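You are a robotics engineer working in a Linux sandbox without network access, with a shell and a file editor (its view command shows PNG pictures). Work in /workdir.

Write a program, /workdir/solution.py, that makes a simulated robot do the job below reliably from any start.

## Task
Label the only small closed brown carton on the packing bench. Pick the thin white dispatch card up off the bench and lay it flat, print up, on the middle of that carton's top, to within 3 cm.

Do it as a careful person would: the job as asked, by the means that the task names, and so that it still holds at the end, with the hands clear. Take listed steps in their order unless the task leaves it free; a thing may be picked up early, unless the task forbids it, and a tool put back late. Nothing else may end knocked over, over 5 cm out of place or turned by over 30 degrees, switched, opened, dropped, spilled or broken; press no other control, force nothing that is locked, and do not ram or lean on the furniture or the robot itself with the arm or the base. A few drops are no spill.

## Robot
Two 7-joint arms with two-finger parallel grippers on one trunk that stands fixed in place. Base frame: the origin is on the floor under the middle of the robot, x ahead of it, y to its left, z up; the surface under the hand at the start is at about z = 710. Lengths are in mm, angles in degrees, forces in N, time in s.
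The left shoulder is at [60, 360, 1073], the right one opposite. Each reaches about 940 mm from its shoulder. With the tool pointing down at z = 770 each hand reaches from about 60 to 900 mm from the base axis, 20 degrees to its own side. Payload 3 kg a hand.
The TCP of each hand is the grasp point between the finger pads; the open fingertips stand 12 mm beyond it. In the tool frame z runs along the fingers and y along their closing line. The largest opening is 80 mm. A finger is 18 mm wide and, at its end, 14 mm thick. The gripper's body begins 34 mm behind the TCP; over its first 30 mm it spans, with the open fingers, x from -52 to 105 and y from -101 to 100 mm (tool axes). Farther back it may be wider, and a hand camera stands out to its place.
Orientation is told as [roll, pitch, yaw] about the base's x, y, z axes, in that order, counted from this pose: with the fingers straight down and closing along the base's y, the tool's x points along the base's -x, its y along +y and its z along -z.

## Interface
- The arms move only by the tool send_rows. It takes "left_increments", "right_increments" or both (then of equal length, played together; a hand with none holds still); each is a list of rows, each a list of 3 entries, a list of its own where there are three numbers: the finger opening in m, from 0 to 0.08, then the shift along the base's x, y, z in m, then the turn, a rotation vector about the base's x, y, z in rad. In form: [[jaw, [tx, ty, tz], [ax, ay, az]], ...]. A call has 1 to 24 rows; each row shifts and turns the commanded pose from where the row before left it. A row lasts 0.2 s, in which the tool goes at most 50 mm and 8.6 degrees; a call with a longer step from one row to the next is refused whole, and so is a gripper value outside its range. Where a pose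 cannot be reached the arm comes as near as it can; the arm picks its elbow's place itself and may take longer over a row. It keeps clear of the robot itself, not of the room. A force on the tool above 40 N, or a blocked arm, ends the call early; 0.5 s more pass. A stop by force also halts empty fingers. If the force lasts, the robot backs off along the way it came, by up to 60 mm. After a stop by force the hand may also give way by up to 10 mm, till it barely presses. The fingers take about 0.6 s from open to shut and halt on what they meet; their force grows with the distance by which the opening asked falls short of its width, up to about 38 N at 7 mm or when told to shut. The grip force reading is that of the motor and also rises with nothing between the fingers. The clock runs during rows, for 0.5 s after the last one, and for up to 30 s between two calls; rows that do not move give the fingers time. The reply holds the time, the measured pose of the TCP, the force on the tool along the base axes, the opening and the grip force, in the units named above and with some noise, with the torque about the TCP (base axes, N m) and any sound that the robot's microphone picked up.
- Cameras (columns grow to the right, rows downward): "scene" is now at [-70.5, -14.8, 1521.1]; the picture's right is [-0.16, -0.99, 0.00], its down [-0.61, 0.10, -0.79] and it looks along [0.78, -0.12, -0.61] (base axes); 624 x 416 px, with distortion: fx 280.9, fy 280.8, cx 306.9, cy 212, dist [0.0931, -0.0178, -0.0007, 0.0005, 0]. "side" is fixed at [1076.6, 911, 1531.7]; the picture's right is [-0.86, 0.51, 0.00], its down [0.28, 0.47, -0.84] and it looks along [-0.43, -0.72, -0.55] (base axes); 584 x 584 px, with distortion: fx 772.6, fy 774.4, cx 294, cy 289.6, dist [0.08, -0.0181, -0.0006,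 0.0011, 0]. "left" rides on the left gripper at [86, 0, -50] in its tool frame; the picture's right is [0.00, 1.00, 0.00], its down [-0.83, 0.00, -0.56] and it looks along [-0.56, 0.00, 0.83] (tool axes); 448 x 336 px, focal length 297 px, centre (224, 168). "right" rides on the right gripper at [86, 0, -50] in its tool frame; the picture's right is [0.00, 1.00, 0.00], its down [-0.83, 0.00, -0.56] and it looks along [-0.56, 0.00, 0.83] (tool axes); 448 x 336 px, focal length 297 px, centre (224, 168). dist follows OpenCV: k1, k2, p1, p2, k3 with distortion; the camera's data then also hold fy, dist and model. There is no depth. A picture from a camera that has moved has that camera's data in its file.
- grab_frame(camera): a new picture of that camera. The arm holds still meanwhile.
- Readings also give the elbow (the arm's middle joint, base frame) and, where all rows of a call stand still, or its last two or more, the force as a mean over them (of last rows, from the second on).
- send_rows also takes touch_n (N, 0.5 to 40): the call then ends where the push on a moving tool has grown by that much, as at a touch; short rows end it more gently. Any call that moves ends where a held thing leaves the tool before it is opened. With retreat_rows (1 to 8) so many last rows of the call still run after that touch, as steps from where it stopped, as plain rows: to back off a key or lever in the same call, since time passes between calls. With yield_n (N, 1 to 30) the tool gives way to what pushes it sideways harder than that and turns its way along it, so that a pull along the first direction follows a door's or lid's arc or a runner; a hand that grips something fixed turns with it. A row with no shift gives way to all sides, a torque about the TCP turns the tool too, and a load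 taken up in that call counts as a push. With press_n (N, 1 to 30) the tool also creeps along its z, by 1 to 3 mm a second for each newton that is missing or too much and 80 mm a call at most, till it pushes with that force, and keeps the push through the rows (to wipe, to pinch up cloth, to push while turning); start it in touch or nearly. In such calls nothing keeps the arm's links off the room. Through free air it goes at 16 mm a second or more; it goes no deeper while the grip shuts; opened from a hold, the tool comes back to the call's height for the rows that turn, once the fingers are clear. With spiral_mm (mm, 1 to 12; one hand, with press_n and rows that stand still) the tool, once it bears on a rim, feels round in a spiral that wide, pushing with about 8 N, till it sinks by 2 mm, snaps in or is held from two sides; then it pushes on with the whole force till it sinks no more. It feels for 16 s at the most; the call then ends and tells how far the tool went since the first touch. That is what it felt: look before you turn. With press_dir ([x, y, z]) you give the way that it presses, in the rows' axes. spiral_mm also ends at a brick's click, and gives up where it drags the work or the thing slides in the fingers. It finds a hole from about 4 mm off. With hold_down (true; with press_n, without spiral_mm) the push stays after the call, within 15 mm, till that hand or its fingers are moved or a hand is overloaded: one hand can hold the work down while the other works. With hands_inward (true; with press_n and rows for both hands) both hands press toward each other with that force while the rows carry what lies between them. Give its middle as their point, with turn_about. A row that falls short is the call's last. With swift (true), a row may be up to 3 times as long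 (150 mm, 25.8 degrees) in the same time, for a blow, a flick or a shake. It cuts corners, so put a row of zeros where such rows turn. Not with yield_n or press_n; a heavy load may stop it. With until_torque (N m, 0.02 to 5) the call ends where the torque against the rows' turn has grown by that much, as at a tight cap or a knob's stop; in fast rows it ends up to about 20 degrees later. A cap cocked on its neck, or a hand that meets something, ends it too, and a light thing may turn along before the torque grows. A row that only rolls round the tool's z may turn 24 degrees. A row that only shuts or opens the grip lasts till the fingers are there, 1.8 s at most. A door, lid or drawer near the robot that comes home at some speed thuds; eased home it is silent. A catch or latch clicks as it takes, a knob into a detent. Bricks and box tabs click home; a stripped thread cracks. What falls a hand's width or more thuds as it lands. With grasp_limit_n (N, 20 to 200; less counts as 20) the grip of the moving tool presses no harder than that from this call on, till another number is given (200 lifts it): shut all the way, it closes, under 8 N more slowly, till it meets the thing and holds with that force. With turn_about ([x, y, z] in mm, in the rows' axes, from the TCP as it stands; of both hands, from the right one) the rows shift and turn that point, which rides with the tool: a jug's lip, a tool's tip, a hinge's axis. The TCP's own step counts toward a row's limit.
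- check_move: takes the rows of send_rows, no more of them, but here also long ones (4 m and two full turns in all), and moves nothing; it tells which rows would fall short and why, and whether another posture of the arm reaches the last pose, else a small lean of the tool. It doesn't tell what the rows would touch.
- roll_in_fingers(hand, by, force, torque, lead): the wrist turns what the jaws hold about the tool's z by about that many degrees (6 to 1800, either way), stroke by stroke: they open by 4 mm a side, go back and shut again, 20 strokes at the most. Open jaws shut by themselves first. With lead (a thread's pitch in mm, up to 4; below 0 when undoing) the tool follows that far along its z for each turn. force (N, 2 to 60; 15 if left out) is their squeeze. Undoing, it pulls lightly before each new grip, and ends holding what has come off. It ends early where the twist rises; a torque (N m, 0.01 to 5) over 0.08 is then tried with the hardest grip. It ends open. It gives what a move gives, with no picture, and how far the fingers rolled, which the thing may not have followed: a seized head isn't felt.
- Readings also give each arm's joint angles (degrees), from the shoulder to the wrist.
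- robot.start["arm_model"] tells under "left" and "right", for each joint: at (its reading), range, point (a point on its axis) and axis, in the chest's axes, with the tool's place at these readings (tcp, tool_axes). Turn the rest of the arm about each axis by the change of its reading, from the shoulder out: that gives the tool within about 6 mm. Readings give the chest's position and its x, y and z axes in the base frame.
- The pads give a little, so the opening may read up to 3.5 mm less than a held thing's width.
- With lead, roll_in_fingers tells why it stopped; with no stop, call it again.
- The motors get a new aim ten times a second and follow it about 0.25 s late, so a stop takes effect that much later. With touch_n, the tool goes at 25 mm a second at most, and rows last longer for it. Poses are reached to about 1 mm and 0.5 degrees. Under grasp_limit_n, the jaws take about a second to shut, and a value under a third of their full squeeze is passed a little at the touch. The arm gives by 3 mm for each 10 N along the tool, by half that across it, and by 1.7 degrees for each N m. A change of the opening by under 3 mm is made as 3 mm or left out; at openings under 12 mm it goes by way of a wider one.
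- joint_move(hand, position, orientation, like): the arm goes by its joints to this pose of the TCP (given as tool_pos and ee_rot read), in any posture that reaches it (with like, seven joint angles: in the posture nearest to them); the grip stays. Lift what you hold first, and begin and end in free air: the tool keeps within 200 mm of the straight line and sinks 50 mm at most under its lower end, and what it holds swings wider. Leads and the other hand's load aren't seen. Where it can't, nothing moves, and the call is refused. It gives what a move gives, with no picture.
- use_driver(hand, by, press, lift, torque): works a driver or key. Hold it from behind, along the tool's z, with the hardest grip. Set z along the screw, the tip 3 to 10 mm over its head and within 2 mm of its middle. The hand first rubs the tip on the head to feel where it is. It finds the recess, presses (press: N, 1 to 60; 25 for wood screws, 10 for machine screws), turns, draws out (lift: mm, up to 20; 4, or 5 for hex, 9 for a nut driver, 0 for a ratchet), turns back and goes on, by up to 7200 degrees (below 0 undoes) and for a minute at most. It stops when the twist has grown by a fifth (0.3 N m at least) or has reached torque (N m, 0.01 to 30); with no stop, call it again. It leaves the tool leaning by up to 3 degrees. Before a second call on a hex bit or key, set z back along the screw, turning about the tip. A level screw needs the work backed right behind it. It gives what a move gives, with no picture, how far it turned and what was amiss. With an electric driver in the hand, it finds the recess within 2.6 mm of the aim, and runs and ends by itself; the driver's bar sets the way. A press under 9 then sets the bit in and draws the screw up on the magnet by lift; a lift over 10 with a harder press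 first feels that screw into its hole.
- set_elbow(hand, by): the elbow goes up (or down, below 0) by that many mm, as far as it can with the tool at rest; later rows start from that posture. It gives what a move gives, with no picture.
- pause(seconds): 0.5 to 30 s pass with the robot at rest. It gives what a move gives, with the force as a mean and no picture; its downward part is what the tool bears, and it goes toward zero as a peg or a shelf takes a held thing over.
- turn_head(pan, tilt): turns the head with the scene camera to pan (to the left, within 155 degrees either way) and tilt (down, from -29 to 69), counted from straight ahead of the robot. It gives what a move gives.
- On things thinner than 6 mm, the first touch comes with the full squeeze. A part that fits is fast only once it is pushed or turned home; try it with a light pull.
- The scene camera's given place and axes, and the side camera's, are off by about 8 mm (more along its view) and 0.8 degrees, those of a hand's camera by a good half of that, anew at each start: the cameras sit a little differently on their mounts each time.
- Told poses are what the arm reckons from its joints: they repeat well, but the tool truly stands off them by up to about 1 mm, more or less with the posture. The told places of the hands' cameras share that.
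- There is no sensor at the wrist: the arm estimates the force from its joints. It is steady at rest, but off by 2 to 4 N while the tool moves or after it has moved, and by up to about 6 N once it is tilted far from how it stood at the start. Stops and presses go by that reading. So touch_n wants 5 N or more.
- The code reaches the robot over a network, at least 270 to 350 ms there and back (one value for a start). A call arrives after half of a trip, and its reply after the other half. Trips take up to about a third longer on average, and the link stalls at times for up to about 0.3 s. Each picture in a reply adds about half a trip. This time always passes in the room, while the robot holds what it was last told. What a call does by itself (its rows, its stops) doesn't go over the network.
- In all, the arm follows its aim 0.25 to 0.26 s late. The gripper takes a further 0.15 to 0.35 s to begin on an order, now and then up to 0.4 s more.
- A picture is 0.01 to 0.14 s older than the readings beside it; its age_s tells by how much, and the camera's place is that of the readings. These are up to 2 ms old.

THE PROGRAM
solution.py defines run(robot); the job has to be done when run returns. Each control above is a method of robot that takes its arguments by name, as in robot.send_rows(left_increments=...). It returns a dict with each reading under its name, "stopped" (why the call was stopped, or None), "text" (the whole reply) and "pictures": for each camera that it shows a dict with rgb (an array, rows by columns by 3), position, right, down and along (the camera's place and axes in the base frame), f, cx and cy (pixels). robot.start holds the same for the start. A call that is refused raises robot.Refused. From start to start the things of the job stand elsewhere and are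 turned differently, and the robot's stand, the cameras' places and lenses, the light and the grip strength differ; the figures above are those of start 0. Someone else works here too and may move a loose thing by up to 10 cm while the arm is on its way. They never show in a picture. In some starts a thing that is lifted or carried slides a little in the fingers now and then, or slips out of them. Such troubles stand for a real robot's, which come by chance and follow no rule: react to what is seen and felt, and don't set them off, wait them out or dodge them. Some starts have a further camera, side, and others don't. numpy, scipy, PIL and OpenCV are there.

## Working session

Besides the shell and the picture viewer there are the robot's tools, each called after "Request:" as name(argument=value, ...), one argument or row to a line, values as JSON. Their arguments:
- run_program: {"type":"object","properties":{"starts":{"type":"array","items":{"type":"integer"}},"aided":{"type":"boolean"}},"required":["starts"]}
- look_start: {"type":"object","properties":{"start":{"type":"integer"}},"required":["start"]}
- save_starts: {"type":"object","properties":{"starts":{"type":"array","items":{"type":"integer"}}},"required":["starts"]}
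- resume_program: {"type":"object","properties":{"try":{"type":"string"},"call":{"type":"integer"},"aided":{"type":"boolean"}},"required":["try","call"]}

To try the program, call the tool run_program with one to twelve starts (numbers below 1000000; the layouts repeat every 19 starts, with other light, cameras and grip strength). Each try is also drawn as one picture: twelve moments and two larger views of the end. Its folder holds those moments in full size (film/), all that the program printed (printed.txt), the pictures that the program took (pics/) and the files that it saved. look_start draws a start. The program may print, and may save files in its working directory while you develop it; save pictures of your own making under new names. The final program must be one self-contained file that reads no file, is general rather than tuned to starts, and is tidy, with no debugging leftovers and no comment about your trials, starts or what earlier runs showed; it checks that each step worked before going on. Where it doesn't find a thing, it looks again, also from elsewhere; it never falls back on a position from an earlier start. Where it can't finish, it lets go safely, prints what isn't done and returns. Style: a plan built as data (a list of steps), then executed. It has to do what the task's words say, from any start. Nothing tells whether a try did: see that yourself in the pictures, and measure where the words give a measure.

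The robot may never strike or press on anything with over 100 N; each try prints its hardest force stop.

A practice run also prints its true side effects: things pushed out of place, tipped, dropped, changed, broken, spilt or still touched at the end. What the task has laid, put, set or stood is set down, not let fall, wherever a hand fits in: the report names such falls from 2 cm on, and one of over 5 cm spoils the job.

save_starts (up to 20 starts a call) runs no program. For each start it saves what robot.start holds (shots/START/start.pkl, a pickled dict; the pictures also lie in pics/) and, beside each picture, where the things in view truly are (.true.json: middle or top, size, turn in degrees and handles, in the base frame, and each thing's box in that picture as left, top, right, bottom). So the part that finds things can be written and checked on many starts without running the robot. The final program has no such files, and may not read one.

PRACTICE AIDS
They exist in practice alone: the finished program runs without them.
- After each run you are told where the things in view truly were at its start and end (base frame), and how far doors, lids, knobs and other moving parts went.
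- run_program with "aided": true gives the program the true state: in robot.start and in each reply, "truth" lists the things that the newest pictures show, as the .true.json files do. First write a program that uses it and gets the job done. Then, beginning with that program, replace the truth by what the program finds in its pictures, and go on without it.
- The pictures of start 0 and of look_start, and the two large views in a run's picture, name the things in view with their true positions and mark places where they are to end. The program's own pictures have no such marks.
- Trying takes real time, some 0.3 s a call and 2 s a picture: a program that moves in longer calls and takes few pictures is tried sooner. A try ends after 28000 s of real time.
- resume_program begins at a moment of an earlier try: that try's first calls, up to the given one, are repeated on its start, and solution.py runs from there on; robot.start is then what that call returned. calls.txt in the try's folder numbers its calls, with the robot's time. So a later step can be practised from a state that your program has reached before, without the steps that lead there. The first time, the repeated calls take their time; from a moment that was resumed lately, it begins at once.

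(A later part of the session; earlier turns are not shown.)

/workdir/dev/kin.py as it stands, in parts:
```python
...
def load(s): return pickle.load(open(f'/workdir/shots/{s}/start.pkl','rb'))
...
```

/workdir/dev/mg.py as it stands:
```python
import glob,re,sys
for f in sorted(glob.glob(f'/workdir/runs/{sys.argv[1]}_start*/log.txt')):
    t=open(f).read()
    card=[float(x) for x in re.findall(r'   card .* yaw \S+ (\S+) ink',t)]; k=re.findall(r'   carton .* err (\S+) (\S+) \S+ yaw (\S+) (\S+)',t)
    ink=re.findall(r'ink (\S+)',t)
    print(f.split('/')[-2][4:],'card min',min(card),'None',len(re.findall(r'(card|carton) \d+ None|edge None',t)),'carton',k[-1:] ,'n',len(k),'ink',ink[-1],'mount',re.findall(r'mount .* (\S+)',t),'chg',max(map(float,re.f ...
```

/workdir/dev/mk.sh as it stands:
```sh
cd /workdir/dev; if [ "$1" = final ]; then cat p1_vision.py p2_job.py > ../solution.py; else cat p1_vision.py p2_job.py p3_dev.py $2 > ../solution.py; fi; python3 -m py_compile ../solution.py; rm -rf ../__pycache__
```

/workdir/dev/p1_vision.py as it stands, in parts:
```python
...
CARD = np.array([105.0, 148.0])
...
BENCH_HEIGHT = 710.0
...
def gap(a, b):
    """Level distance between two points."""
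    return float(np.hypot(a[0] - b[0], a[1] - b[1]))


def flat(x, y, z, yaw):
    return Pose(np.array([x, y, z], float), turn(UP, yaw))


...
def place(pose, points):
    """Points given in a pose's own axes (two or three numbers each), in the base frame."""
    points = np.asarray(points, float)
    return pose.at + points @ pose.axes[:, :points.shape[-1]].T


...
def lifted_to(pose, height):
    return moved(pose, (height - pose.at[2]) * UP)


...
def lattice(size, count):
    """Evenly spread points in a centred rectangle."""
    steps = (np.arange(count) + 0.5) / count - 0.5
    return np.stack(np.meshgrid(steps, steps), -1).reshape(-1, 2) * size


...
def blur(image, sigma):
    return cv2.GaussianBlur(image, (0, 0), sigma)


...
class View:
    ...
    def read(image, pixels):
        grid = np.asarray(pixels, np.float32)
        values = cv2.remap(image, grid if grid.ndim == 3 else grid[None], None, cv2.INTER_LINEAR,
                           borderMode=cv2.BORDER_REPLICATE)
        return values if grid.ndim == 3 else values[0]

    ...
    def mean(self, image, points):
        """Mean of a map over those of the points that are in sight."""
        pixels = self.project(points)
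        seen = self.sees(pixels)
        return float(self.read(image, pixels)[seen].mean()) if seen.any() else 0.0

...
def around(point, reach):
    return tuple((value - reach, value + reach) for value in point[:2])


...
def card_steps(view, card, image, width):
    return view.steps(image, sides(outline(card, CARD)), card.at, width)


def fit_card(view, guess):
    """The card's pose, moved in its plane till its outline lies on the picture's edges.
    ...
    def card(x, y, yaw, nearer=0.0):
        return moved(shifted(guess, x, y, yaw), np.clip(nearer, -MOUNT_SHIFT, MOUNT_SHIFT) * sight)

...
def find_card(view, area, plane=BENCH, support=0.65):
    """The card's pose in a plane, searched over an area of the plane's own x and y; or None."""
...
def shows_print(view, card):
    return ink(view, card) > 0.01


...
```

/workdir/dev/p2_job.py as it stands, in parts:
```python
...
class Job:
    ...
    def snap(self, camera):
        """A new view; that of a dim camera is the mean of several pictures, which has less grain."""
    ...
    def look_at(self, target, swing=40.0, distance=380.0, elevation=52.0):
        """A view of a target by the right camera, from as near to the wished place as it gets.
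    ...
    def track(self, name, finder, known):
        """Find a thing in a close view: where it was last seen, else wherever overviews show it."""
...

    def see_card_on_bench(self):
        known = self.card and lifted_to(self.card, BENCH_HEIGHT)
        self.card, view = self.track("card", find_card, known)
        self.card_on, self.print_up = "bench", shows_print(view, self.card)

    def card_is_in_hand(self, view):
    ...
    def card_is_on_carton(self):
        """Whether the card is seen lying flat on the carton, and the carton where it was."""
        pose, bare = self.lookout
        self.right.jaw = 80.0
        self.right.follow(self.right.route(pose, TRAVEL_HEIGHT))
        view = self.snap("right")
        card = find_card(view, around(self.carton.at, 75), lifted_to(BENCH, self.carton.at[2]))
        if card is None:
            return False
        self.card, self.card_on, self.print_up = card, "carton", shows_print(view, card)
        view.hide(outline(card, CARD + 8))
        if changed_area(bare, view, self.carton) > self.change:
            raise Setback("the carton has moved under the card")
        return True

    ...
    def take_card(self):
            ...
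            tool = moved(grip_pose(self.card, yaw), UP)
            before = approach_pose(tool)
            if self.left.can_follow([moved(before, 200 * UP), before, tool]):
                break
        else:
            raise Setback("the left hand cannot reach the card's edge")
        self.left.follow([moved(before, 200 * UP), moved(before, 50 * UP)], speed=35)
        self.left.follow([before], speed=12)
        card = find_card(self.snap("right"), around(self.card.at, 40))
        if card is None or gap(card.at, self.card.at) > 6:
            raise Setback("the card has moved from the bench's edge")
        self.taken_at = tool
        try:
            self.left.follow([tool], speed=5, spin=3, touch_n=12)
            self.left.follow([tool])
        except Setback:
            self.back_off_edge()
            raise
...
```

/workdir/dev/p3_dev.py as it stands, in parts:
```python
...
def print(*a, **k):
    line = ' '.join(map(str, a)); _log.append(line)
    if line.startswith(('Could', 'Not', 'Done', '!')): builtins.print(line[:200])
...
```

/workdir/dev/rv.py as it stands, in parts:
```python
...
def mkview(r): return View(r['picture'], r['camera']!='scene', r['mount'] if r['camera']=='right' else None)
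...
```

Request:
save_starts(
  starts=[2120,2121,2122,2123,2124,2125,2126,2127,2128,2129,2130,2131,2132,2133,2134,2135,2136,2137,2138,2139],
)

```text
shots/2120: start.pkl, pics/000_scene.true.json, pics/000_right.true.json, pics/000_left.true.json, pics/000_side.true.json
shots/2121: start.pkl, pics/000_scene.true.json, pics/000_right.true.json, pics/000_left.true.json, pics/000_side.true.json
shots/2122: start.pkl, pics/000_scene.true.json, pics/000_right.true.json, pics/000_left.true.json, pics/000_side.true.json
shots/2123: start.pkl, pics/000_scene.true.json, pics/000_right.true.json, pics/000_left.true.json, pics/000_side.true.json
shots/2124: start.pkl, pics/000_scene.true.json, pics/000_right.true.json, pics/000_left.true.json, pics/000_side.true.json
shots/2125: start.pkl, pics/000_scene.true.json, pics/000_right.true.json, pics/000_left.true.json, pics/000_side.true.json
shots/2126: start.pkl, pics/000_scene.true.json, pics/000_right.true.json, pics/000_left.true.json, pics/000_side.true.json
shots/2127: start.pkl, pics/000_scene.true.json, pics/000_right.true.json, pics/000_left.true.json, pics/000_side.true.json
shots/2128: start.pkl, pics/000_scene.true.json, pics/000_right.true.json, pics/000_left.true.json, pics/000_side.true.json
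shots/2129: start.pkl, pics/000_scene.true.json, pics/000_right.true.json, pics/000_left.true.json, pics/000_side.true.json
shots/2130: start.pkl, pics/000_scene.true.json, pics/000_right.true.json, pics/000_left.true.json, pics/000_side.true.json
shots/2131: start.pkl, pics/000_scene.true.json, pics/000_right.true.json, pics/000_left.true.json, pics/000_side.true.json
shots/2132: start.pkl, pics/000_scene.true.json, pics/000_right.true.json, pics/000_left.true.json, pics/000_side.true.json
shots/2133: start.pkl, pics/000_scene.true.json, pics/000_right.true.json, pics/000_left.true.json, pics/000_side.true.json
shots/2134: start.pkl, pics/000_scene.true.json, pics/000_right.true.json, pics/000_left.true.json, pics/000_side.true.json
shots/2135: start.pkl, pics/000_scene.true.json, pics/000_right.true.json, pics/000_left.true.json, pics/000_side.true.json
shots/2136: start.pkl, pics/000_scene.true.json, pics/000_right.true.json, pics/000_left.true.json, pics/000_side.true.json
shots/2137: start.pkl, pics/000_scene.true.json, pics/000_right.true.json, pics/000_left.true.json, pics/000_side.true.json
shots/2138: start.pkl, pics/000_scene.true.json, pics/000_right.true.json, pics/000_left.true.json, pics/000_side.true.json
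shots/2139: start.pkl, pics/000_scene.true.json, pics/000_right.true.json, pics/000_left.true.json, pics/000_side.true.json
```

Request:
save_starts(
  starts=[2140,2141,2142,2143,2144,2145,2146,2147,2148,2149,2150,2151,2152,2153,2154,2155,2156,2157,2158,2159],
)

```text
shots/2140: start.pkl, pics/000_scene.true.json, pics/000_right.true.json, pics/000_left.true.json, pics/000_side.true.json
shots/2141: start.pkl, pics/000_scene.true.json, pics/000_right.true.json, pics/000_left.true.json, pics/000_side.true.json
shots/2142: start.pkl, pics/000_scene.true.json, pics/000_right.true.json, pics/000_left.true.json, pics/000_side.true.json
shots/2143: start.pkl, pics/000_scene.true.json, pics/000_right.true.json, pics/000_left.true.json, pics/000_side.true.json
shots/2144: start.pkl, pics/000_scene.true.json, pics/000_right.true.json, pics/000_left.true.json, pics/000_side.true.json
shots/2145: start.pkl, pics/000_scene.true.json, pics/000_right.true.json, pics/000_left.true.json, pics/000_side.true.json
shots/2146: start.pkl, pics/000_scene.true.json, pics/000_right.true.json, pics/000_left.true.json, pics/000_side.true.json
shots/2147: start.pkl, pics/000_scene.true.json, pics/000_right.true.json, pics/000_left.true.json, pics/000_side.true.json
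shots/2148: start.pkl, pics/000_scene.true.json, pics/000_right.true.json, pics/000_left.true.json, pics/000_side.true.json
shots/2149: start.pkl, pics/000_scene.true.json, pics/000_right.true.json, pics/000_left.true.json, pics/000_side.true.json
shots/2150: start.pkl, pics/000_scene.true.json, pics/000_right.true.json, pics/000_left.true.json, pics/000_side.true.json
shots/2151: start.pkl, pics/000_scene.true.json, pics/000_right.true.json, pics/000_left.true.json, pics/000_side.true.json
shots/2152: start.pkl, pics/000_scene.true.json, pics/000_right.true.json, pics/000_left.true.json, pics/000_side.true.json
shots/2153: start.pkl, pics/000_scene.true.json, pics/000_right.true.json, pics/000_left.true.json, pics/000_side.true.json
shots/2154: start.pkl, pics/000_scene.true.json, pics/000_right.true.json, pics/000_left.true.json, pics/000_side.true.json
shots/2155: start.pkl, pics/000_scene.true.json, pics/000_right.true.json, pics/000_left.true.json, pics/000_side.true.json
shots/2156: start.pkl, pics/000_scene.true.json, pics/000_right.true.json, pics/000_left.true.json, pics/000_side.true.json
shots/2157: start.pkl, pics/000_scene.true.json, pics/000_right.true.json, pics/000_left.true.json, pics/000_side.true.json
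shots/2158: start.pkl, pics/000_scene.true.json, pics/000_right.true.json, pics/000_left.true.json, pics/000_side.true.json
shots/2159: start.pkl, pics/000_scene.true.json, pics/000_right.true.json, pics/000_left.true.json, pics/000_side.true.json
```

Request:
save_starts(
  starts=[2160,2161,2162,2163,2164,2165,2166,2167,2168,2169,2170,2171,2172,2173,2174,2175,2176,2177,2178,2179],
)

```text
shots/2160: start.pkl, pics/000_scene.true.json, pics/000_right.true.json, pics/000_left.true.json, pics/000_side.true.json
shots/2161: start.pkl, pics/000_scene.true.json, pics/000_right.true.json, pics/000_left.true.json, pics/000_side.true.json
shots/2162: start.pkl, pics/000_scene.true.json, pics/000_right.true.json, pics/000_left.true.json, pics/000_side.true.json
shots/2163: start.pkl, pics/000_scene.true.json, pics/000_right.true.json, pics/000_left.true.json, pics/000_side.true.json
shots/2164: start.pkl, pics/000_scene.true.json, pics/000_right.true.json, pics/000_left.true.json, pics/000_side.true.json
shots/2165: start.pkl, pics/000_scene.true.json, pics/000_right.true.json, pics/000_left.true.json, pics/000_side.true.json
shots/2166: start.pkl, pics/000_scene.true.json, pics/000_right.true.json, pics/000_left.true.json, pics/000_side.true.json
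shots/2167: start.pkl, pics/000_scene.true.json, pics/000_right.true.json, pics/000_left.true.json, pics/000_side.true.json
shots/2168: start.pkl, pics/000_scene.true.json, pics/000_right.true.json, pics/000_left.true.json, pics/000_side.true.json
shots/2169: start.pkl, pics/000_scene.true.json, pics/000_right.true.json, pics/000_left.true.json, pics/000_side.true.json
shots/2170: start.pkl, pics/000_scene.true.json, pics/000_right.true.json, pics/000_left.true.json, pics/000_side.true.json
shots/2171: start.pkl, pics/000_scene.true.json, pics/000_right.true.json, pics/000_left.true.json, pics/000_side.true.json
shots/2172: start.pkl, pics/000_scene.true.json, pics/000_right.true.json, pics/000_left.true.json, pics/000_side.true.json
shots/2173: start.pkl, pics/000_scene.true.json, pics/000_right.true.json, pics/000_left.true.json, pics/000_side.true.json
shots/2174: start.pkl, pics/000_scene.true.json, pics/000_right.true.json, pics/000_left.true.json, pics/000_side.true.json
shots/2175: start.pkl, pics/000_scene.true.json, pics/000_right.true.json, pics/000_left.true.json, pics/000_side.true.json
shots/2176: start.pkl, pics/000_scene.true.json, pics/000_right.true.json, pics/000_left.true.json, pics/000_side.true.json
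shots/2177: start.pkl, pics/000_scene.true.json, pics/000_right.true.json, pics/000_left.true.json, pics/000_side.true.json
shots/2178: start.pkl, pics/000_scene.true.json, pics/000_right.true.json, pics/000_left.true.json, pics/000_side.true.json
shots/2179: start.pkl, pics/000_scene.true.json, pics/000_right.true.json, pics/000_left.true.json, pics/000_side.true.json
```

Request:
save_starts(
  starts=[2180,2181,2182,2183,2184,2185,2186,2187,2188,2189,2190,2191,2192,2193,2194,2195,2196,2197,2198,2199],
)

```text
shots/2180: start.pkl, pics/000_scene.true.json, pics/000_right.true.json, pics/000_left.true.json, pics/000_side.true.json
shots/2181: start.pkl, pics/000_scene.true.json, pics/000_right.true.json, pics/000_left.true.json, pics/000_side.true.json
shots/2182: start.pkl, pics/000_scene.true.json, pics/000_right.true.json, pics/000_left.true.json, pics/000_side.true.json
shots/2183: start.pkl, pics/000_scene.true.json, pics/000_right.true.json, pics/000_left.true.json, pics/000_side.true.json
shots/2184: start.pkl, pics/000_scene.true.json, pics/000_right.true.json, pics/000_left.true.json, pics/000_side.true.json
shots/2185: start.pkl, pics/000_scene.true.json, pics/000_right.true.json, pics/000_left.true.json, pics/000_side.true.json
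shots/2186: start.pkl, pics/000_scene.true.json, pics/000_right.true.json, pics/000_left.true.json, pics/000_side.true.json
shots/2187: start.pkl, pics/000_scene.true.json, pics/000_right.true.json, pics/000_left.true.json, pics/000_side.true.json
shots/2188: start.pkl, pics/000_scene.true.json, pics/000_right.true.json, pics/000_left.true.json, pics/000_side.true.json
shots/2189: start.pkl, pics/000_scene.true.json, pics/000_right.true.json, pics/000_left.true.json, pics/000_side.true.json
shots/2190: start.pkl, pics/000_scene.true.json, pics/000_right.true.json, pics/000_left.true.json, pics/000_side.true.json
shots/2191: start.pkl, pics/000_scene.true.json, pics/000_right.true.json, pics/000_left.true.json, pics/000_side.true.json
shots/2192: start.pkl, pics/000_scene.true.json, pics/000_right.true.json, pics/000_left.true.json, pics/000_side.true.json
shots/2193: start.pkl, pics/000_scene.true.json, pics/000_right.true.json, pics/000_left.true.json, pics/000_side.true.json
shots/2194: start.pkl, pics/000_scene.true.json, pics/000_right.true.json, pics/000_left.true.json, pics/000_side.true.json
shots/2195: start.pkl, pics/000_scene.true.json, pics/000_right.true.json, pics/000_left.true.json, pics/000_side.true.json
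shots/2196: start.pkl, pics/000_scene.true.json, pics/000_right.true.json, pics/000_left.true.json, pics/000_side.true.json
shots/2197: start.pkl, pics/000_scene.true.json, pics/000_right.true.json, pics/000_left.true.json, pics/000_side.true.json
shots/2198: start.pkl, pics/000_scene.true.json, pics/000_right.true.json, pics/000_left.true.json, pics/000_side.true.json
shots/2199: start.pkl, pics/000_scene.true.json, pics/000_right.true.json, pics/000_left.true.json, pics/000_side.true.json
```

Request:
save_starts(
  starts=[2200,2201,2202,2203,2204,2205,2206,2207,2208,2209,2210,2211,2212,2213,2214,2215,2216,2217,2218,2219],
)

```text
shots/2200: start.pkl, pics/000_scene.true.json, pics/000_right.true.json, pics/000_left.true.json, pics/000_side.true.json
shots/2201: start.pkl, pics/000_scene.true.json, pics/000_right.true.json, pics/000_left.true.json, pics/000_side.true.json
shots/2202: start.pkl, pics/000_scene.true.json, pics/000_right.true.json, pics/000_left.true.json, pics/000_side.true.json
shots/2203: start.pkl, pics/000_scene.true.json, pics/000_right.true.json, pics/000_left.true.json, pics/000_side.true.json
shots/2204: start.pkl, pics/000_scene.true.json, pics/000_right.true.json, pics/000_left.true.json, pics/000_side.true.json
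shots/2205: start.pkl, pics/000_scene.true.json, pics/000_right.true.json, pics/000_left.true.json, pics/000_side.true.json
shots/2206: start.pkl, pics/000_scene.true.json, pics/000_right.true.json, pics/000_left.true.json, pics/000_side.true.json
shots/2207: start.pkl, pics/000_scene.true.json, pics/000_right.true.json, pics/000_left.true.json, pics/000_side.true.json
shots/2208: start.pkl, pics/000_scene.true.json, pics/000_right.true.json, pics/000_left.true.json, pics/000_side.true.json
shots/2209: start.pkl, pics/000_scene.true.json, pics/000_right.true.json, pics/000_left.true.json, pics/000_side.true.json
shots/2210: start.pkl, pics/000_scene.true.json, pics/000_right.true.json, pics/000_left.true.json, pics/000_side.true.json
shots/2211: start.pkl, pics/000_scene.true.json, pics/000_right.true.json, pics/000_left.true.json, pics/000_side.true.json
shots/2212: start.pkl, pics/000_scene.true.json, pics/000_right.true.json, pics/000_left.true.json, pics/000_side.true.json
shots/2213: start.pkl, pics/000_scene.true.json, pics/000_right.true.json, pics/000_left.true.json, pics/000_side.true.json
shots/2214: start.pkl, pics/000_scene.true.json, pics/000_right.true.json, pics/000_left.true.json, pics/000_side.true.json
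shots/2215: start.pkl, pics/000_scene.true.json, pics/000_right.true.json, pics/000_left.true.json, pics/000_side.true.json
shots/2216: start.pkl, pics/000_scene.true.json, pics/000_right.true.json, pics/000_left.true.json, pics/000_side.true.json
shots/2217: start.pkl, pics/000_scene.true.json, pics/000_right.true.json, pics/000_left.true.json, pics/000_side.true.json
shots/2218: start.pkl, pics/000_scene.true.json, pics/000_right.true.json, pics/000_left.true.json, pics/000_side.true.json
shots/2219: start.pkl, pics/000_scene.true.json, pics/000_right.true.json, pics/000_left.true.json, pics/000_side.true.json
```

```bash
cd /workdir/dev; python survey.py | grep -vE "^  (f|age|w|p1) "
```

```text
scene 358
  mean   lo [(2016, 68.32), (2148, 76.21), (2072, 76.83), (2134, 78.44)] med 102.89 hi [(1054, 130.92), (2194, 131.83), (2150, 134.31), (13, 141.64)]
  p99    lo [(2016, 169.67), (2072, 178.67), (4, 180.67), (2148, 182.33)] med 239.33 hi [(1016, 255.0), (1010, 255.0), (1002, 255.0), (3, 255.0)]
  sat    lo [(0, 0.0), (2211, 0.0), (2204, 0.0), (4, 0.0)] med 0.0 hi [(25, 0.07), (1069, 0.07), (13, 0.07), (2194, 0.08)]
  noise  lo [(2099, 0.56), (2069, 0.58), (2011, 0.58), (2021, 0.6)] med 0.99 hi [(1013, 1.65), (2022, 1.65), (2213, 1.65), (2023, 1.65)]
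  sharp  lo [(2093, 0.51), (2128, 0.52), (2212, 0.52), (2115, 0.52)] med 0.61 hi [(2073, 0.7), (2137, 0.71), (2098, 0.71), (14, 0.71)]
  r/g    lo [(2017, -0.18), (2127, -0.16), (2093, -0.13), (2055, -0.12)] med -0.03 hi [(2170, 0.05), (1052, 0.07), (2207, 0.07), (1015, 0.09)]
  b/g    lo [(1084, -0.21), (37, -0.19), (2049, -0.17), (2076, -0.17)] med -0.07 hi [(2017, 0.04), (2048, 0.05), (2172, 0.05), (1071, 0.06)]
right 358
  mean   lo [(416, 7.02), (1086, 65.89), (1016, 70.73), (2098, 73.01)] med 99.2 hi [(2006, 136.84), (1026, 137.13), (1050, 140.44), (1048, 149.12)]
  p99    lo [(416, 20.67), (1086, 119.33), (1016, 125.67), (2137, 128.0)] med 185.0 hi [(2030, 244.67), (25, 246.33), (18, 247.33), (1048, 252.33)]
  sat    lo [(2092, 0.0), (2102, 0.0), (2101, 0.0), (2100, 0.0)] med 0.0 hi [(25, 0.01), (1048, 0.03), (1063, 0.03), (18, 0.04)]
  noise  lo [(2083, 0.41), (416, 0.43), (2206, 0.44), (2062, 0.45)] med 0.97 hi [(1048, 1.63), (23, 1.64), (2104, 1.65), (2024, 1.7)]
  sharp  lo [(1075, 0.44), (21, 0.45), (2117, 0.46), (2206, 0.47)] med 0.71 hi [(1041, 1.03), (5, 1.03), (1010, 1.13), (416, 1.14)]
  r/g    lo [(2082, -0.15), (2142, -0.14), (2140, -0.14), (1064, -0.13)] med 0.05 hi [(1063, 0.19), (2207, 0.19), (1091, 0.22), (1052, 0.27)]
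  b/g    lo [(1052, -0.66), (2207, -0.63), (1012, -0.61), (1018, -0.61)] med -0.33 hi [(21, 0.01), (2176, 0.01), (2142, 0.05), (1097, 0.07)]
left 358
  mean   lo [(1067, 62.98), (1034, 75.15), (2141, 78.25), (2031, 79.08)] med 101.65 hi [(1069, 140.65), (2194, 142.18), (2192, 143.14), (2127, 148.87)]
  p99    lo [(1067, 109.33), (2141, 123.67), (2031, 124.33), (2137, 125.0)] med 161.67 hi [(1087, 237.67), (2075, 239.0), (2192, 251.67), (2127, 253.0)]
  sat    lo [(2182, 0.0), (1018, 0.0), (1019, 0.0), (24, 0.0)] med 0.0 hi [(2127, 0.02), (1023, 0.03), (2192, 0.03), (1069, 0.04)]
  noise  lo [(2132, 0.49), (2128, 0.52), (2094, 0.53), (2068, 0.54)] med 1.07 hi [(2108, 1.87), (2166, 1.98), (2212, 1.98), (2204, 1.99)]
  sharp  lo [(1002, 0.46), (2030, 0.46), (1080, 0.46), (2049, 0.47)] med 0.66 hi [(23, 0.96), (2018, 0.98), (2212, 0.99), (2189, 1.0)]
  r/g    lo [(2007, -0.05), (2217, -0.03), (2130, -0.02), (2183, 0.01)] med 0.1 hi [(25, 0.21), (1083, 0.21), (2027, 0.23), (37, 0.23)]
  b/g    lo [(37, -0.7), (2087, -0.65), (1010, -0.65), (2098, -0.65)] med -0.49 hi [(29, -0.29), (2183, -0.29), (2130, -0.28), (2054, -0.27)]
side 358
  mean   lo [(2018, 68.74), (2019, 69.18), (2105, 70.22), (1003, 74.41)] med 99.21 hi [(2156, 132.76), (2009, 132.92), (1097, 135.24), (2041, 190.89)]
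  p99    lo [(2105, 150.0), (2109, 152.33), (1053, 157.0), (2018, 158.33)] med 205.0 hi [(2067, 255.0), (2041, 255.0), (2166, 255.0), (1007, 255.0)]
  sat    lo [(2218, 0.0), (1, 0.0), (2, 0.0), (1003, 0.0)] med 0.0 hi [(2156, 0.03), (1007, 0.03), (2067, 0.03), (2041, 0.49)]
  noise  lo [(18, 0.48), (2203, 0.5), (2054, 0.51), (416, 0.53)] med 0.88 hi [(1067, 1.49), (1075, 1.49), (2120, 1.59), (1097, 1.64)]
  sharp  lo [(2070, 0.52), (2166, 0.52), (2193, 0.53), (2176, 0.53)] med 0.63 hi [(5, 0.73), (2061, 0.74), (2080, 0.74), (1057, 0.74)]
  r/g    lo [(1044, -0.12), (2127, -0.12), (1058, -0.08), (2202, -0.08)] med 0.03 hi [(2156, 0.17), (2210, 0.18), (1079, 0.18), (1004, 0.19)]
  b/g    lo [(1041, -0.44), (1040, -0.44), (1090, -0.4), (4, -0.4)] med -0.26 hi [(1024, -0.1), (2142, -0.09), (2165, -0.08), (2127, -0.08)]
```

```bash
cd /workdir/dev; cat > x_cam.py <<'E'

_run2 = run
VARIANTS = {(750, 36): (1.6, 1, 1, 0), (802, 150): (2.3, 1, 1, 0), (786, 55): (0, .62, 1.35, 0), (757, 217): (0, 1.45, .7, 0), (692, 92): (0, 1, 1, 1.6), (646, 277): (-2.5, 1, 1, 0)}
class _Cam:
    def __init__(s, r, var): s._r = r; s.var = var; s.gain = None
    def __getattr__(s, n): return getattr(s._r, n)
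    def grab_frame(s, camera):
        out = s._r.grab_frame(camera=camera)
        if camera == 'right':
            p = out['pictures']['right']; lv = np.linspace(0, 1, 256); li = np.where(lv > .04, ((lv + .055) / 1.055) ** 2.4, lv / 12.92)
            L = li[p['rgb']]
            if s.gain is None: s.gain = .33 / np.percentile(L[..., 1], 95)
            L = L * s.gain * 2 ** s.var[0] * [s.var[1], 1, s.var[2]]
            if s.var[3]: L = blur(L, s.var[3])
            p['rgb'] = np.round(np.interp(L, li, 255 * lv)).astype(np.uint8)
        return out
def run(robot):
    r = robot.grab_frame(camera='scene'); T = {t['name']: t for t in r['truth'] + robot.start['truth']}
    k = T['small carton']['centre']; var = VARIANTS[min(VARIANTS, key=lambda p: gap(p, k))]
    print('! variant', var); globals()['ATTEMPTS'] = 2
    _run2(_Cam(robot, var))
E
sh mk.sh dev x_cam.py
```

```text
(no output)
```

Request:
run_program(
  starts=[401,403,405,406,415,418],
  aided=true,
)

```text
start 401: the program ran to its end; ended at 158 s after 94 calls; force stops 0; side effects: none; picture: runs/051_start401/film.png
truly, at the start (base frame, mm): dispatch card middle [724.0, -344.0, 710.0], turned -90.0 degrees; small carton middle [750.0, 36.0, 755.0], turned -11.0 degrees
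truly, at the end (base frame, mm): dispatch card middle [752.0, 34.0, 801.0], turned -100.0 degrees; small carton middle [750.0, 36.0, 755.0], turned -11.0 degrees
truly, parts that move: packing carton right flap turns from -90 (shut) to 60 (open) degrees: 5 at the start, 5 to 5 on the way, 5 at the end; packing carton front flap turns from -90 (shut) to 60 (open) degrees: 6 at the start, 6 to 6 on the way, 6 at the end
! variant (1.6, 1, 1, 0)
Done: the card lies print up on the carton, 2 mm from its middle.

start 403: the program ran to its end; ended at 128 s after 78 calls; force stops 0; side effects: none; picture: runs/051_start403/film.png
truly, at the start (base frame, mm): dispatch card middle [582.0, 82.0, 710.0], turned -90.0 degrees; small carton middle [802.0, 150.0, 755.0], turned -26.0 degrees
truly, at the end (base frame, mm): dispatch card middle [522.0, 81.0, 710.0], turned -90.0 degrees; small carton middle [802.0, 150.0, 755.0], turned -26.0 degrees
truly, parts that move: packing carton right flap turns from -90 (shut) to 60 (open) degrees: 5 at the start, 5 to 5 on the way, 5 at the end; packing carton front flap turns from -90 (shut) to 60 (open) degrees: 6 at the start, 6 to 6 on the way, 6 at the end
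! variant (2.3, 1, 1, 0)
Could not take the card by its faces: the card has moved from the bench's edge.
Could not take the card by its faces: the card has moved from the bench's edge.
Not done: take the card by its faces; turn the card print up; carry the card to the carton; lay the card down; centre the card; check the result.

start 405: the program ran to its end; ended at 162 s after 96 calls; force stops 0; side effects: none; picture: runs/051_start405/film.png
truly, at the start (base frame, mm): dispatch card middle [763.0, -286.0, 710.0], turned -90.0 degrees; small carton middle [786.0, 55.0, 755.0], turned -159.0 degrees; packing carton front flap middle [920.0, 415.0, 870.0], turned to 6.0 degrees (shut -90.0, open 60.0); packing carton right flap middle [980.0, 331.0, 866.0], turned to 5.0 degrees (shut -90.0, open 60.0)
truly, at the end (base frame, mm): dispatch card middle [784.0, 55.0, 801.0], turned -70.0 degrees; small carton middle [786.0, 55.0, 755.0], turned -159.0 degrees
truly, parts that move: packing carton front flap turns from -90 (shut) to 60 (open) degrees: 6 at the start, 6 to 6 on the way, 6 at the end; packing carton right flap turns from -90 (shut) to 60 (open) degrees: 5 at the start, 5 to 5 on the way, 5 at the end; sheet end turns from -120 (shut) to 120 (open) degrees: 0 at the start, 0 to 0 on the way, 0 at the end
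! variant (0, 0.62, 1.35, 0)
Done: the card lies print up on the carton, 2 mm from its middle.

start 406: the program ran to its end; ended at 164 s after 96 calls; force stops 0; side effects: none; picture: runs/051_start406/film.png
truly, at the start (base frame, mm): dispatch card middle [743.0, -4.0, 710.0], turned -90.0 degrees; small carton middle [757.0, 217.0, 755.0], turned -148.0 degrees; packing carton front flap middle [870.0, 365.0, 870.0], turned to 6.0 degrees (shut -90.0, open 60.0)
truly, at the end (base frame, mm): dispatch card middle [757.0, 216.0, 801.0], turned -59.0 degrees; small carton middle [757.0, 217.0, 755.0], turned -148.0 degrees
truly, parts that move: packing carton front flap turns from -90 (shut) to 60 (open) degrees: 6 at the start, 6 to 6 on the way, 6 at the end; packing carton right flap turns from -90 (shut) to 60 (open) degrees: 5 at the start, 5 to 5 on the way, 5 at the end; packing carton back flap turns from -90 (shut) to 60 (open) degrees: 4 at the start, 4 to 4 on the way, 4 at the end; packing carton left flap turns from -90 (shut) to 60 (open) degrees: 7 at the start, 7 to 7 on the way, 7 at the end
! variant (0, 1.45, 0.7, 0)
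Done: the card lies print up on the carton, 0 mm from its middle.

start 415: the program ran to its end; ended at 206 s after 118 calls; force stops 0; side effects: none; picture: runs/051_start415/film.png
truly, at the start (base frame, mm): dispatch card middle [600.0, -303.0, 710.0], turned -90.0 degrees; small carton middle [692.0, 92.0, 755.0], turned -30.0 degrees; packing carton front flap middle [920.0, 365.0, 870.0], turned to 6.0 degrees (shut -90.0, open 60.0); packing carton right flap middle [980.0, 281.0, 866.0], turned to 5.0 degrees (shut -90.0, open 60.0)
truly, at the end (base frame, mm): dispatch card middle [691.0, 94.0, 801.0], turned -118.0 degrees; small carton middle [692.0, 92.0, 755.0], turned -30.0 degrees
truly, parts that move: packing carton front flap turns from -90 (shut) to 60 (open) degrees: 6 at the start, 6 to 6 on the way, 6 at the end; packing carton right flap turns from -90 (shut) to 60 (open) degrees: 5 at the start, 5 to 5 on the way, 5 at the end
! variant (0, 1, 1, 1.6)
Done: the card lies print up on the carton, 6 mm from its middle.

start 418: the program ran to its end; ended at 208 s after 129 calls; force stops 0; side effects: none; picture: runs/051_start418/film.png
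truly, at the start (base frame, mm): dispatch card middle [700.0, -362.0, 710.0], turned -90.0 degrees; small carton middle [646.0, 277.0, 755.0], turned -119.0 degrees
truly, at the end (base frame, mm): dispatch card middle [645.0, 274.0, 801.0], turned -30.0 degrees; small carton middle [646.0, 277.0, 755.0], turned -119.0 degrees
truly, parts that move: packing carton front flap turns from -90 (shut) to 60 (open) degrees: 6 at the start, 6 to 6 on the way, 6 at the end; packing carton right flap turns from -90 (shut) to 60 (open) degrees: 5 at the start, 5 to 5 on the way, 5 at the end; sheet end turns from -120 (shut) to 120 (open) degrees: 0 at the start, 0 to 0 on the way, 0 at the end; packing carton left flap turns from -90 (shut) to 60 (open) degrees: 7 at the start, 7 to 7 on the way, 7 at the end; packing carton back flap turns from -90 (shut) to 60 (open) degrees: 4 at the start, 4 to 4 on the way, 4 at the end
! variant (-2.5, 1, 1, 0)
Done: the card lies print up on the carton, 2 mm from its middle.
```

```bash
cd /workdir/dev; python -W ignore mg.py 051; grep -v "\[left\]" /workdir/runs/051_start403/log.txt | cut -c1-130 | head -40; python - <<'E'
from evk import *
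R=[r for r in pickle.load(open('/workdir/runs/051_start403/rec.pkl','rb')) if r['camera']=='right']
t=[]
for r in (R[5],R[-1]):
    v=mkview(r); T=r['truth']['dispatch card']; c=flat(*T['centre'],T['yaw']+90); f=fit_card(v,c)
    st,seen=card_steps(v,f,v.light[...,2],1.5); print(r['call'],gap(f.at,c.at),((st>.08)&seen).mean(1),v.mean(v.paper,place(f,lattice(CARD-8,12))))
    t.append(np.hstack([v.picture['rgb'].astype(np.uint8)[...,::-1],(np.dstack([v.paper,v.wood,v.brown])*255).astype(np.uint8)]))
cv2.imwrite('/tmp/d.png',np.vstack(t))
E
```

```text
start401 card min 0.94 None 0 carton [('0.2', '-1.4', '0.5', '0.92')] n 2 ink 0.093 mount ['0.19'] chg 0.0 strokes 2 moved 0 
start403 card min 0.76 None 3 carton [('-1.6', '-1.7', '-0.5', '0.87')] n 3 ink 0.004 mount ['0.45'] chg -1 strokes 1 moved 0 !!
start405 card min 0.94 None 0 carton [('-0.5', '-2.3', '-0.3', '0.76')] n 2 ink 0.112 mount ['0.17'] chg 272.0 strokes 2 moved 0 
start406 card min 0.83 None 0 carton [('-0.3', '-1.8', '-0.4', '0.77')] n 2 ink 0.095 mount ['0.18'] chg 0.0 strokes 2 moved 0 
start415 card min 0.84 None 0 carton [('-1.4', '-3.9', '2.7', '0.80')] n 2 ink 0.011 mount ['0.64'] chg 0.0 strokes 4 moved 1 
start418 card min 0.75 None 0 carton [('-0.4', '-1.8', '0.6', '0.84')] n 2 ink 0.133 mount ['0.18'] chg 0.0 strokes 3 moved 1 
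! variant (2.3, 1, 1, 0)
== clear the view call 0 t 0 cpu 0
== gauge the camera call 4 t 6.7 cpu 0
   card 6 true [582.0, 82.0, 710.0] -90.0 tilt 0 err -5.6 -2.6 0.0 yaw -0.2 1.00 ink 0.002
   card 9 true [582.0, 82.0, 710.0] -90.0 tilt 0 err 1.1 -5.5 0.1 yaw -0.2 1.00 ink 0.014
   card 12 true [582.0, 82.0, 710.0] -90.0 tilt 0 err 3.5 -2.9 -0.9 yaw -0.2 0.97 ink 0.003
   card 15 true [582.0, 82.0, 710.0] -90.0 tilt 0 err -4.6 -11.6 6.0 yaw -0.2 1.00 ink 0.003
   card 18 true [582.0, 82.0, 710.0] -90.0 tilt 0 err -2.3 -2.2 -2.4 yaw -0.1 1.00 ink 0.056
   mount [ 0.92  2.53  1.16 -0.11  0.12 -0.21] 0.45
== find the bench's front edge call 18 t 24.6 cpu 2
   edge (array([478.2,  63. , 710. ]), 0.5)
   edge (array([ 500.3, -121.6,  710. ]), 0.1)
== find the carton and the card call 23 t 31.5 cpu 2
   carton 25 true [802.0, 150.0, 755.0] -26.0 tilt 0 err -17.1 -5.5 0.0 yaw -0.1 0.99
   carton 28 true [802.0, 150.0, 755.0] -26.0 tilt 0 err -0.1 -3.8 0.0 yaw 0.3 0.70
   card 31 true [582.0, 82.0, 710.0] -90.0 tilt 0 err 0.5 -1.3 0.0 yaw 0.1 1.00 ink 0.025
== slide the card over the bench's edge call 31 t 41.8 cpu 4
   stroke right [-61.  -0.   0.] aim [522.  81. 710.]
   under right True
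   card 42 true [522.0, 81.0, 710.0] -90.0 tilt 0 err 1.4 -0.4 0.0 yaw -0.6 0.84 ink 0.014
== take the card by its faces call 42 t 61.7 cpu 5
   card 51 None (true [522.0, 81.0, 710.0] -90.0 tilt 0) 
Could not take the card by its faces: the card has moved from the bench's edge.
== find the carton and the card call 51 t 75.7 cpu 5
   carton 58 None (true [802.0, 150.0, 755.0] -26.0 tilt 0) 
   carton 61 true [802.0, 150.0, 755.0] -26.0 tilt 0 err -1.6 -1.7 0.0 yaw -0.5 0.87
   card 64 true [522.0, 81.0, 710.0] -90.0 tilt 0 err 1.5 -0.5 0.0 yaw -0.5 0.76 ink 0.004
== slide the card over the bench's edge call 64 t 101.5 cpu 7
== take the card by its faces call 64 t 101.5 cpu 7
   card 73 None (true [522.0, 81.0, 710.0] -90.0 tilt 0) 
Could not take the card by its faces: the card has moved from the bench's edge.
Not done: take the card by its faces; turn the card print up; carry the card to the carton; lay the card down; centre the card; ch
28 3.488291046170721 [0.         0.79166667 1.         0.54166667] 1.0
73 2.325032010280638 [0.75       1.         0.58333333 0.        ] 1.0
```

View /tmp/d.png

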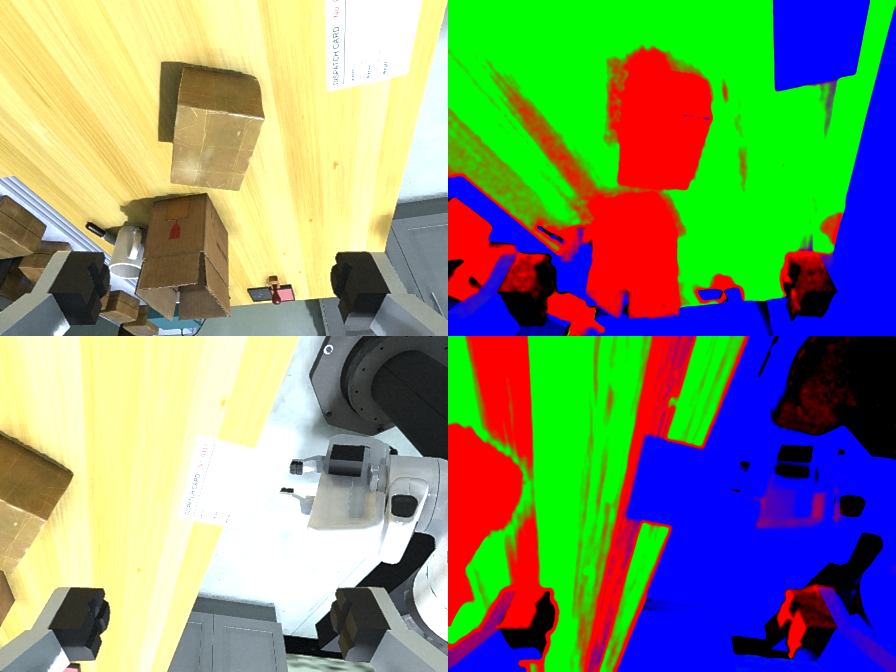

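```bash
cd /workdir/dev; python - <<'E'
s=open('p2_job.py').read()
def rep(a,b):
    global s
    assert s.count(a)==1,a
    s=s.replace(a,b)
rep('''    def see_card_on_bench(self):
        known = self.card and lifted_to(self.card, BENCH_HEIGHT)
        self.card, view = self.track("card", find_card, known)
        self.card_on, self.print_up = "bench", shows_print(view, self.card)
''','''    def note_card(self, card, view, lies_on):
        """Note where the card lies and which way up; where a view shows no print, a closer one decides."""
        self.card, self.card_on = card, lies_on
        self.print_up = shows_print(view, card) or shows_print(self.look_at(card.at, 0.0, 260.0, 58.0), card)

    def see_card_on_bench(self):
        known = self.card and lifted_to(self.card, BENCH_HEIGHT)
        self.note_card(*self.track("card", find_card, known), "bench")
''')
rep('''        self.card, self.card_on, self.print_up = card, "carton", shows_print(view, card)
''','''        self.note_card(card, view, "carton")
''')
rep('''        card = find_card(self.snap("right"), around(self.card.at, 40))
''','''        card = find_card(self.snap("right"), around(self.card.at, 40), support=0.5)
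''')
open('p2_job.py','w').write(s)
E
sed -i "s/globals()\['ATTEMPTS'\] = 2/globals()['ATTEMPTS'] = 4/; s/(750, 36): (1.6, 1, 1, 0)/(750, 36): (2.2, 1, 1, 0)/; s/(692, 92): (0, 1, 1, 1.6)/(692, 92): (0, 1, 1, 1.9)/" x_cam.py; sh mk.sh dev x_cam.py
```

```text
(no output)
```

Request:
run_program(
  starts=[401,403,415],
  aided=true,
)

```text
start 401: the program ran to its end; ended at 199 s after 118 calls; force stops 0; side effects: none; picture: runs/052_start401/film.png
truly, at the start (base frame, mm): dispatch card middle [724.0, -344.0, 710.0], turned -90.0 degrees; small carton middle [750.0, 36.0, 755.0], turned -11.0 degrees
truly, at the end (base frame, mm): dispatch card middle [753.0, 35.0, 801.0], turned -100.0 degrees; small carton middle [750.0, 36.0, 755.0], turned -11.0 degrees
truly, parts that move: packing carton right flap turns from -90 (shut) to 60 (open) degrees: 5 at the start, 5 to 5 on the way, 5 at the end; packing carton front flap turns from -90 (shut) to 60 (open) degrees: 6 at the start, 6 to 6 on the way, 6 at the end
! variant (2.2, 1, 1, 0)
Done: the card lies print up on the carton, 3 mm from its middle.

start 403: the program ran to its end; ended at 276 s after 176 calls; force stops 0; side effects: none; picture: runs/052_start403/film.png
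truly, at the start (base frame, mm): dispatch card middle [582.0, 82.0, 710.0], turned -90.0 degrees; small carton middle [802.0, 150.0, 755.0], turned -26.0 degrees
truly, at the end (base frame, mm): dispatch card middle [801.0, 148.0, 801.0], turned -116.0 degrees; small carton middle [802.0, 150.0, 755.0], turned -26.0 degrees
truly, parts that move: packing carton right flap turns from -90 (shut) to 60 (open) degrees: 5 at the start, 5 to 5 on the way, 5 at the end; packing carton front flap turns from -90 (shut) to 60 (open) degrees: 6 at the start, 6 to 6 on the way, 6 at the end; packing carton back flap turns from -90 (shut) to 60 (open) degrees: 4 at the start, 4 to 4 on the way, 4 at the end; packing carton left flap turns from -90 (shut) to 60 (open) degrees: 7 at the start, 7 to 7 on the way, 7 at the end
! variant (2.3, 1, 1, 0)
Could not lay the card down: the carton seems to have moved.
Could not carry the card to the carton: the card is not seen in the hand.
Done: the card lies print up on the carton, 2 mm from its middle.

start 415: the program ran to its end; ended at 224 s after 131 calls; force stops 0; side effects: dispatch card tipped; picture: runs/052_start415/film.png
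truly, at the start (base frame, mm): dispatch card middle [600.0, -303.0, 710.0], turned -90.0 degrees; small carton middle [692.0, 92.0, 755.0], turned -30.0 degrees; packing carton front flap middle [920.0, 365.0, 870.0], turned to 6.0 degrees (shut -90.0, open 60.0); packing carton right flap middle [980.0, 281.0, 866.0], turned to 5.0 degrees (shut -90.0, open 60.0)
truly, at the end (base frame, mm): dispatch card middle [691.0, 98.0, 801.0], turned 146.0 degrees; small carton middle [692.0, 92.0, 755.0], turned -30.0 degrees
truly, parts that move: packing carton front flap turns from -90 (shut) to 60 (open) degrees: 6 at the start, 6 to 6 on the way, 6 at the end; packing carton right flap turns from -90 (shut) to 60 (open) degrees: 5 at the start, 5 to 5 on the way, 5 at the end
! variant (0, 1, 1, 1.9)
Could not check the result: the card lies print down.
Could not check the result: the card lies print down.
Could not check the result: the card lies print down.
Could not check the result: the card lies print down.
Not done: check the result.
```

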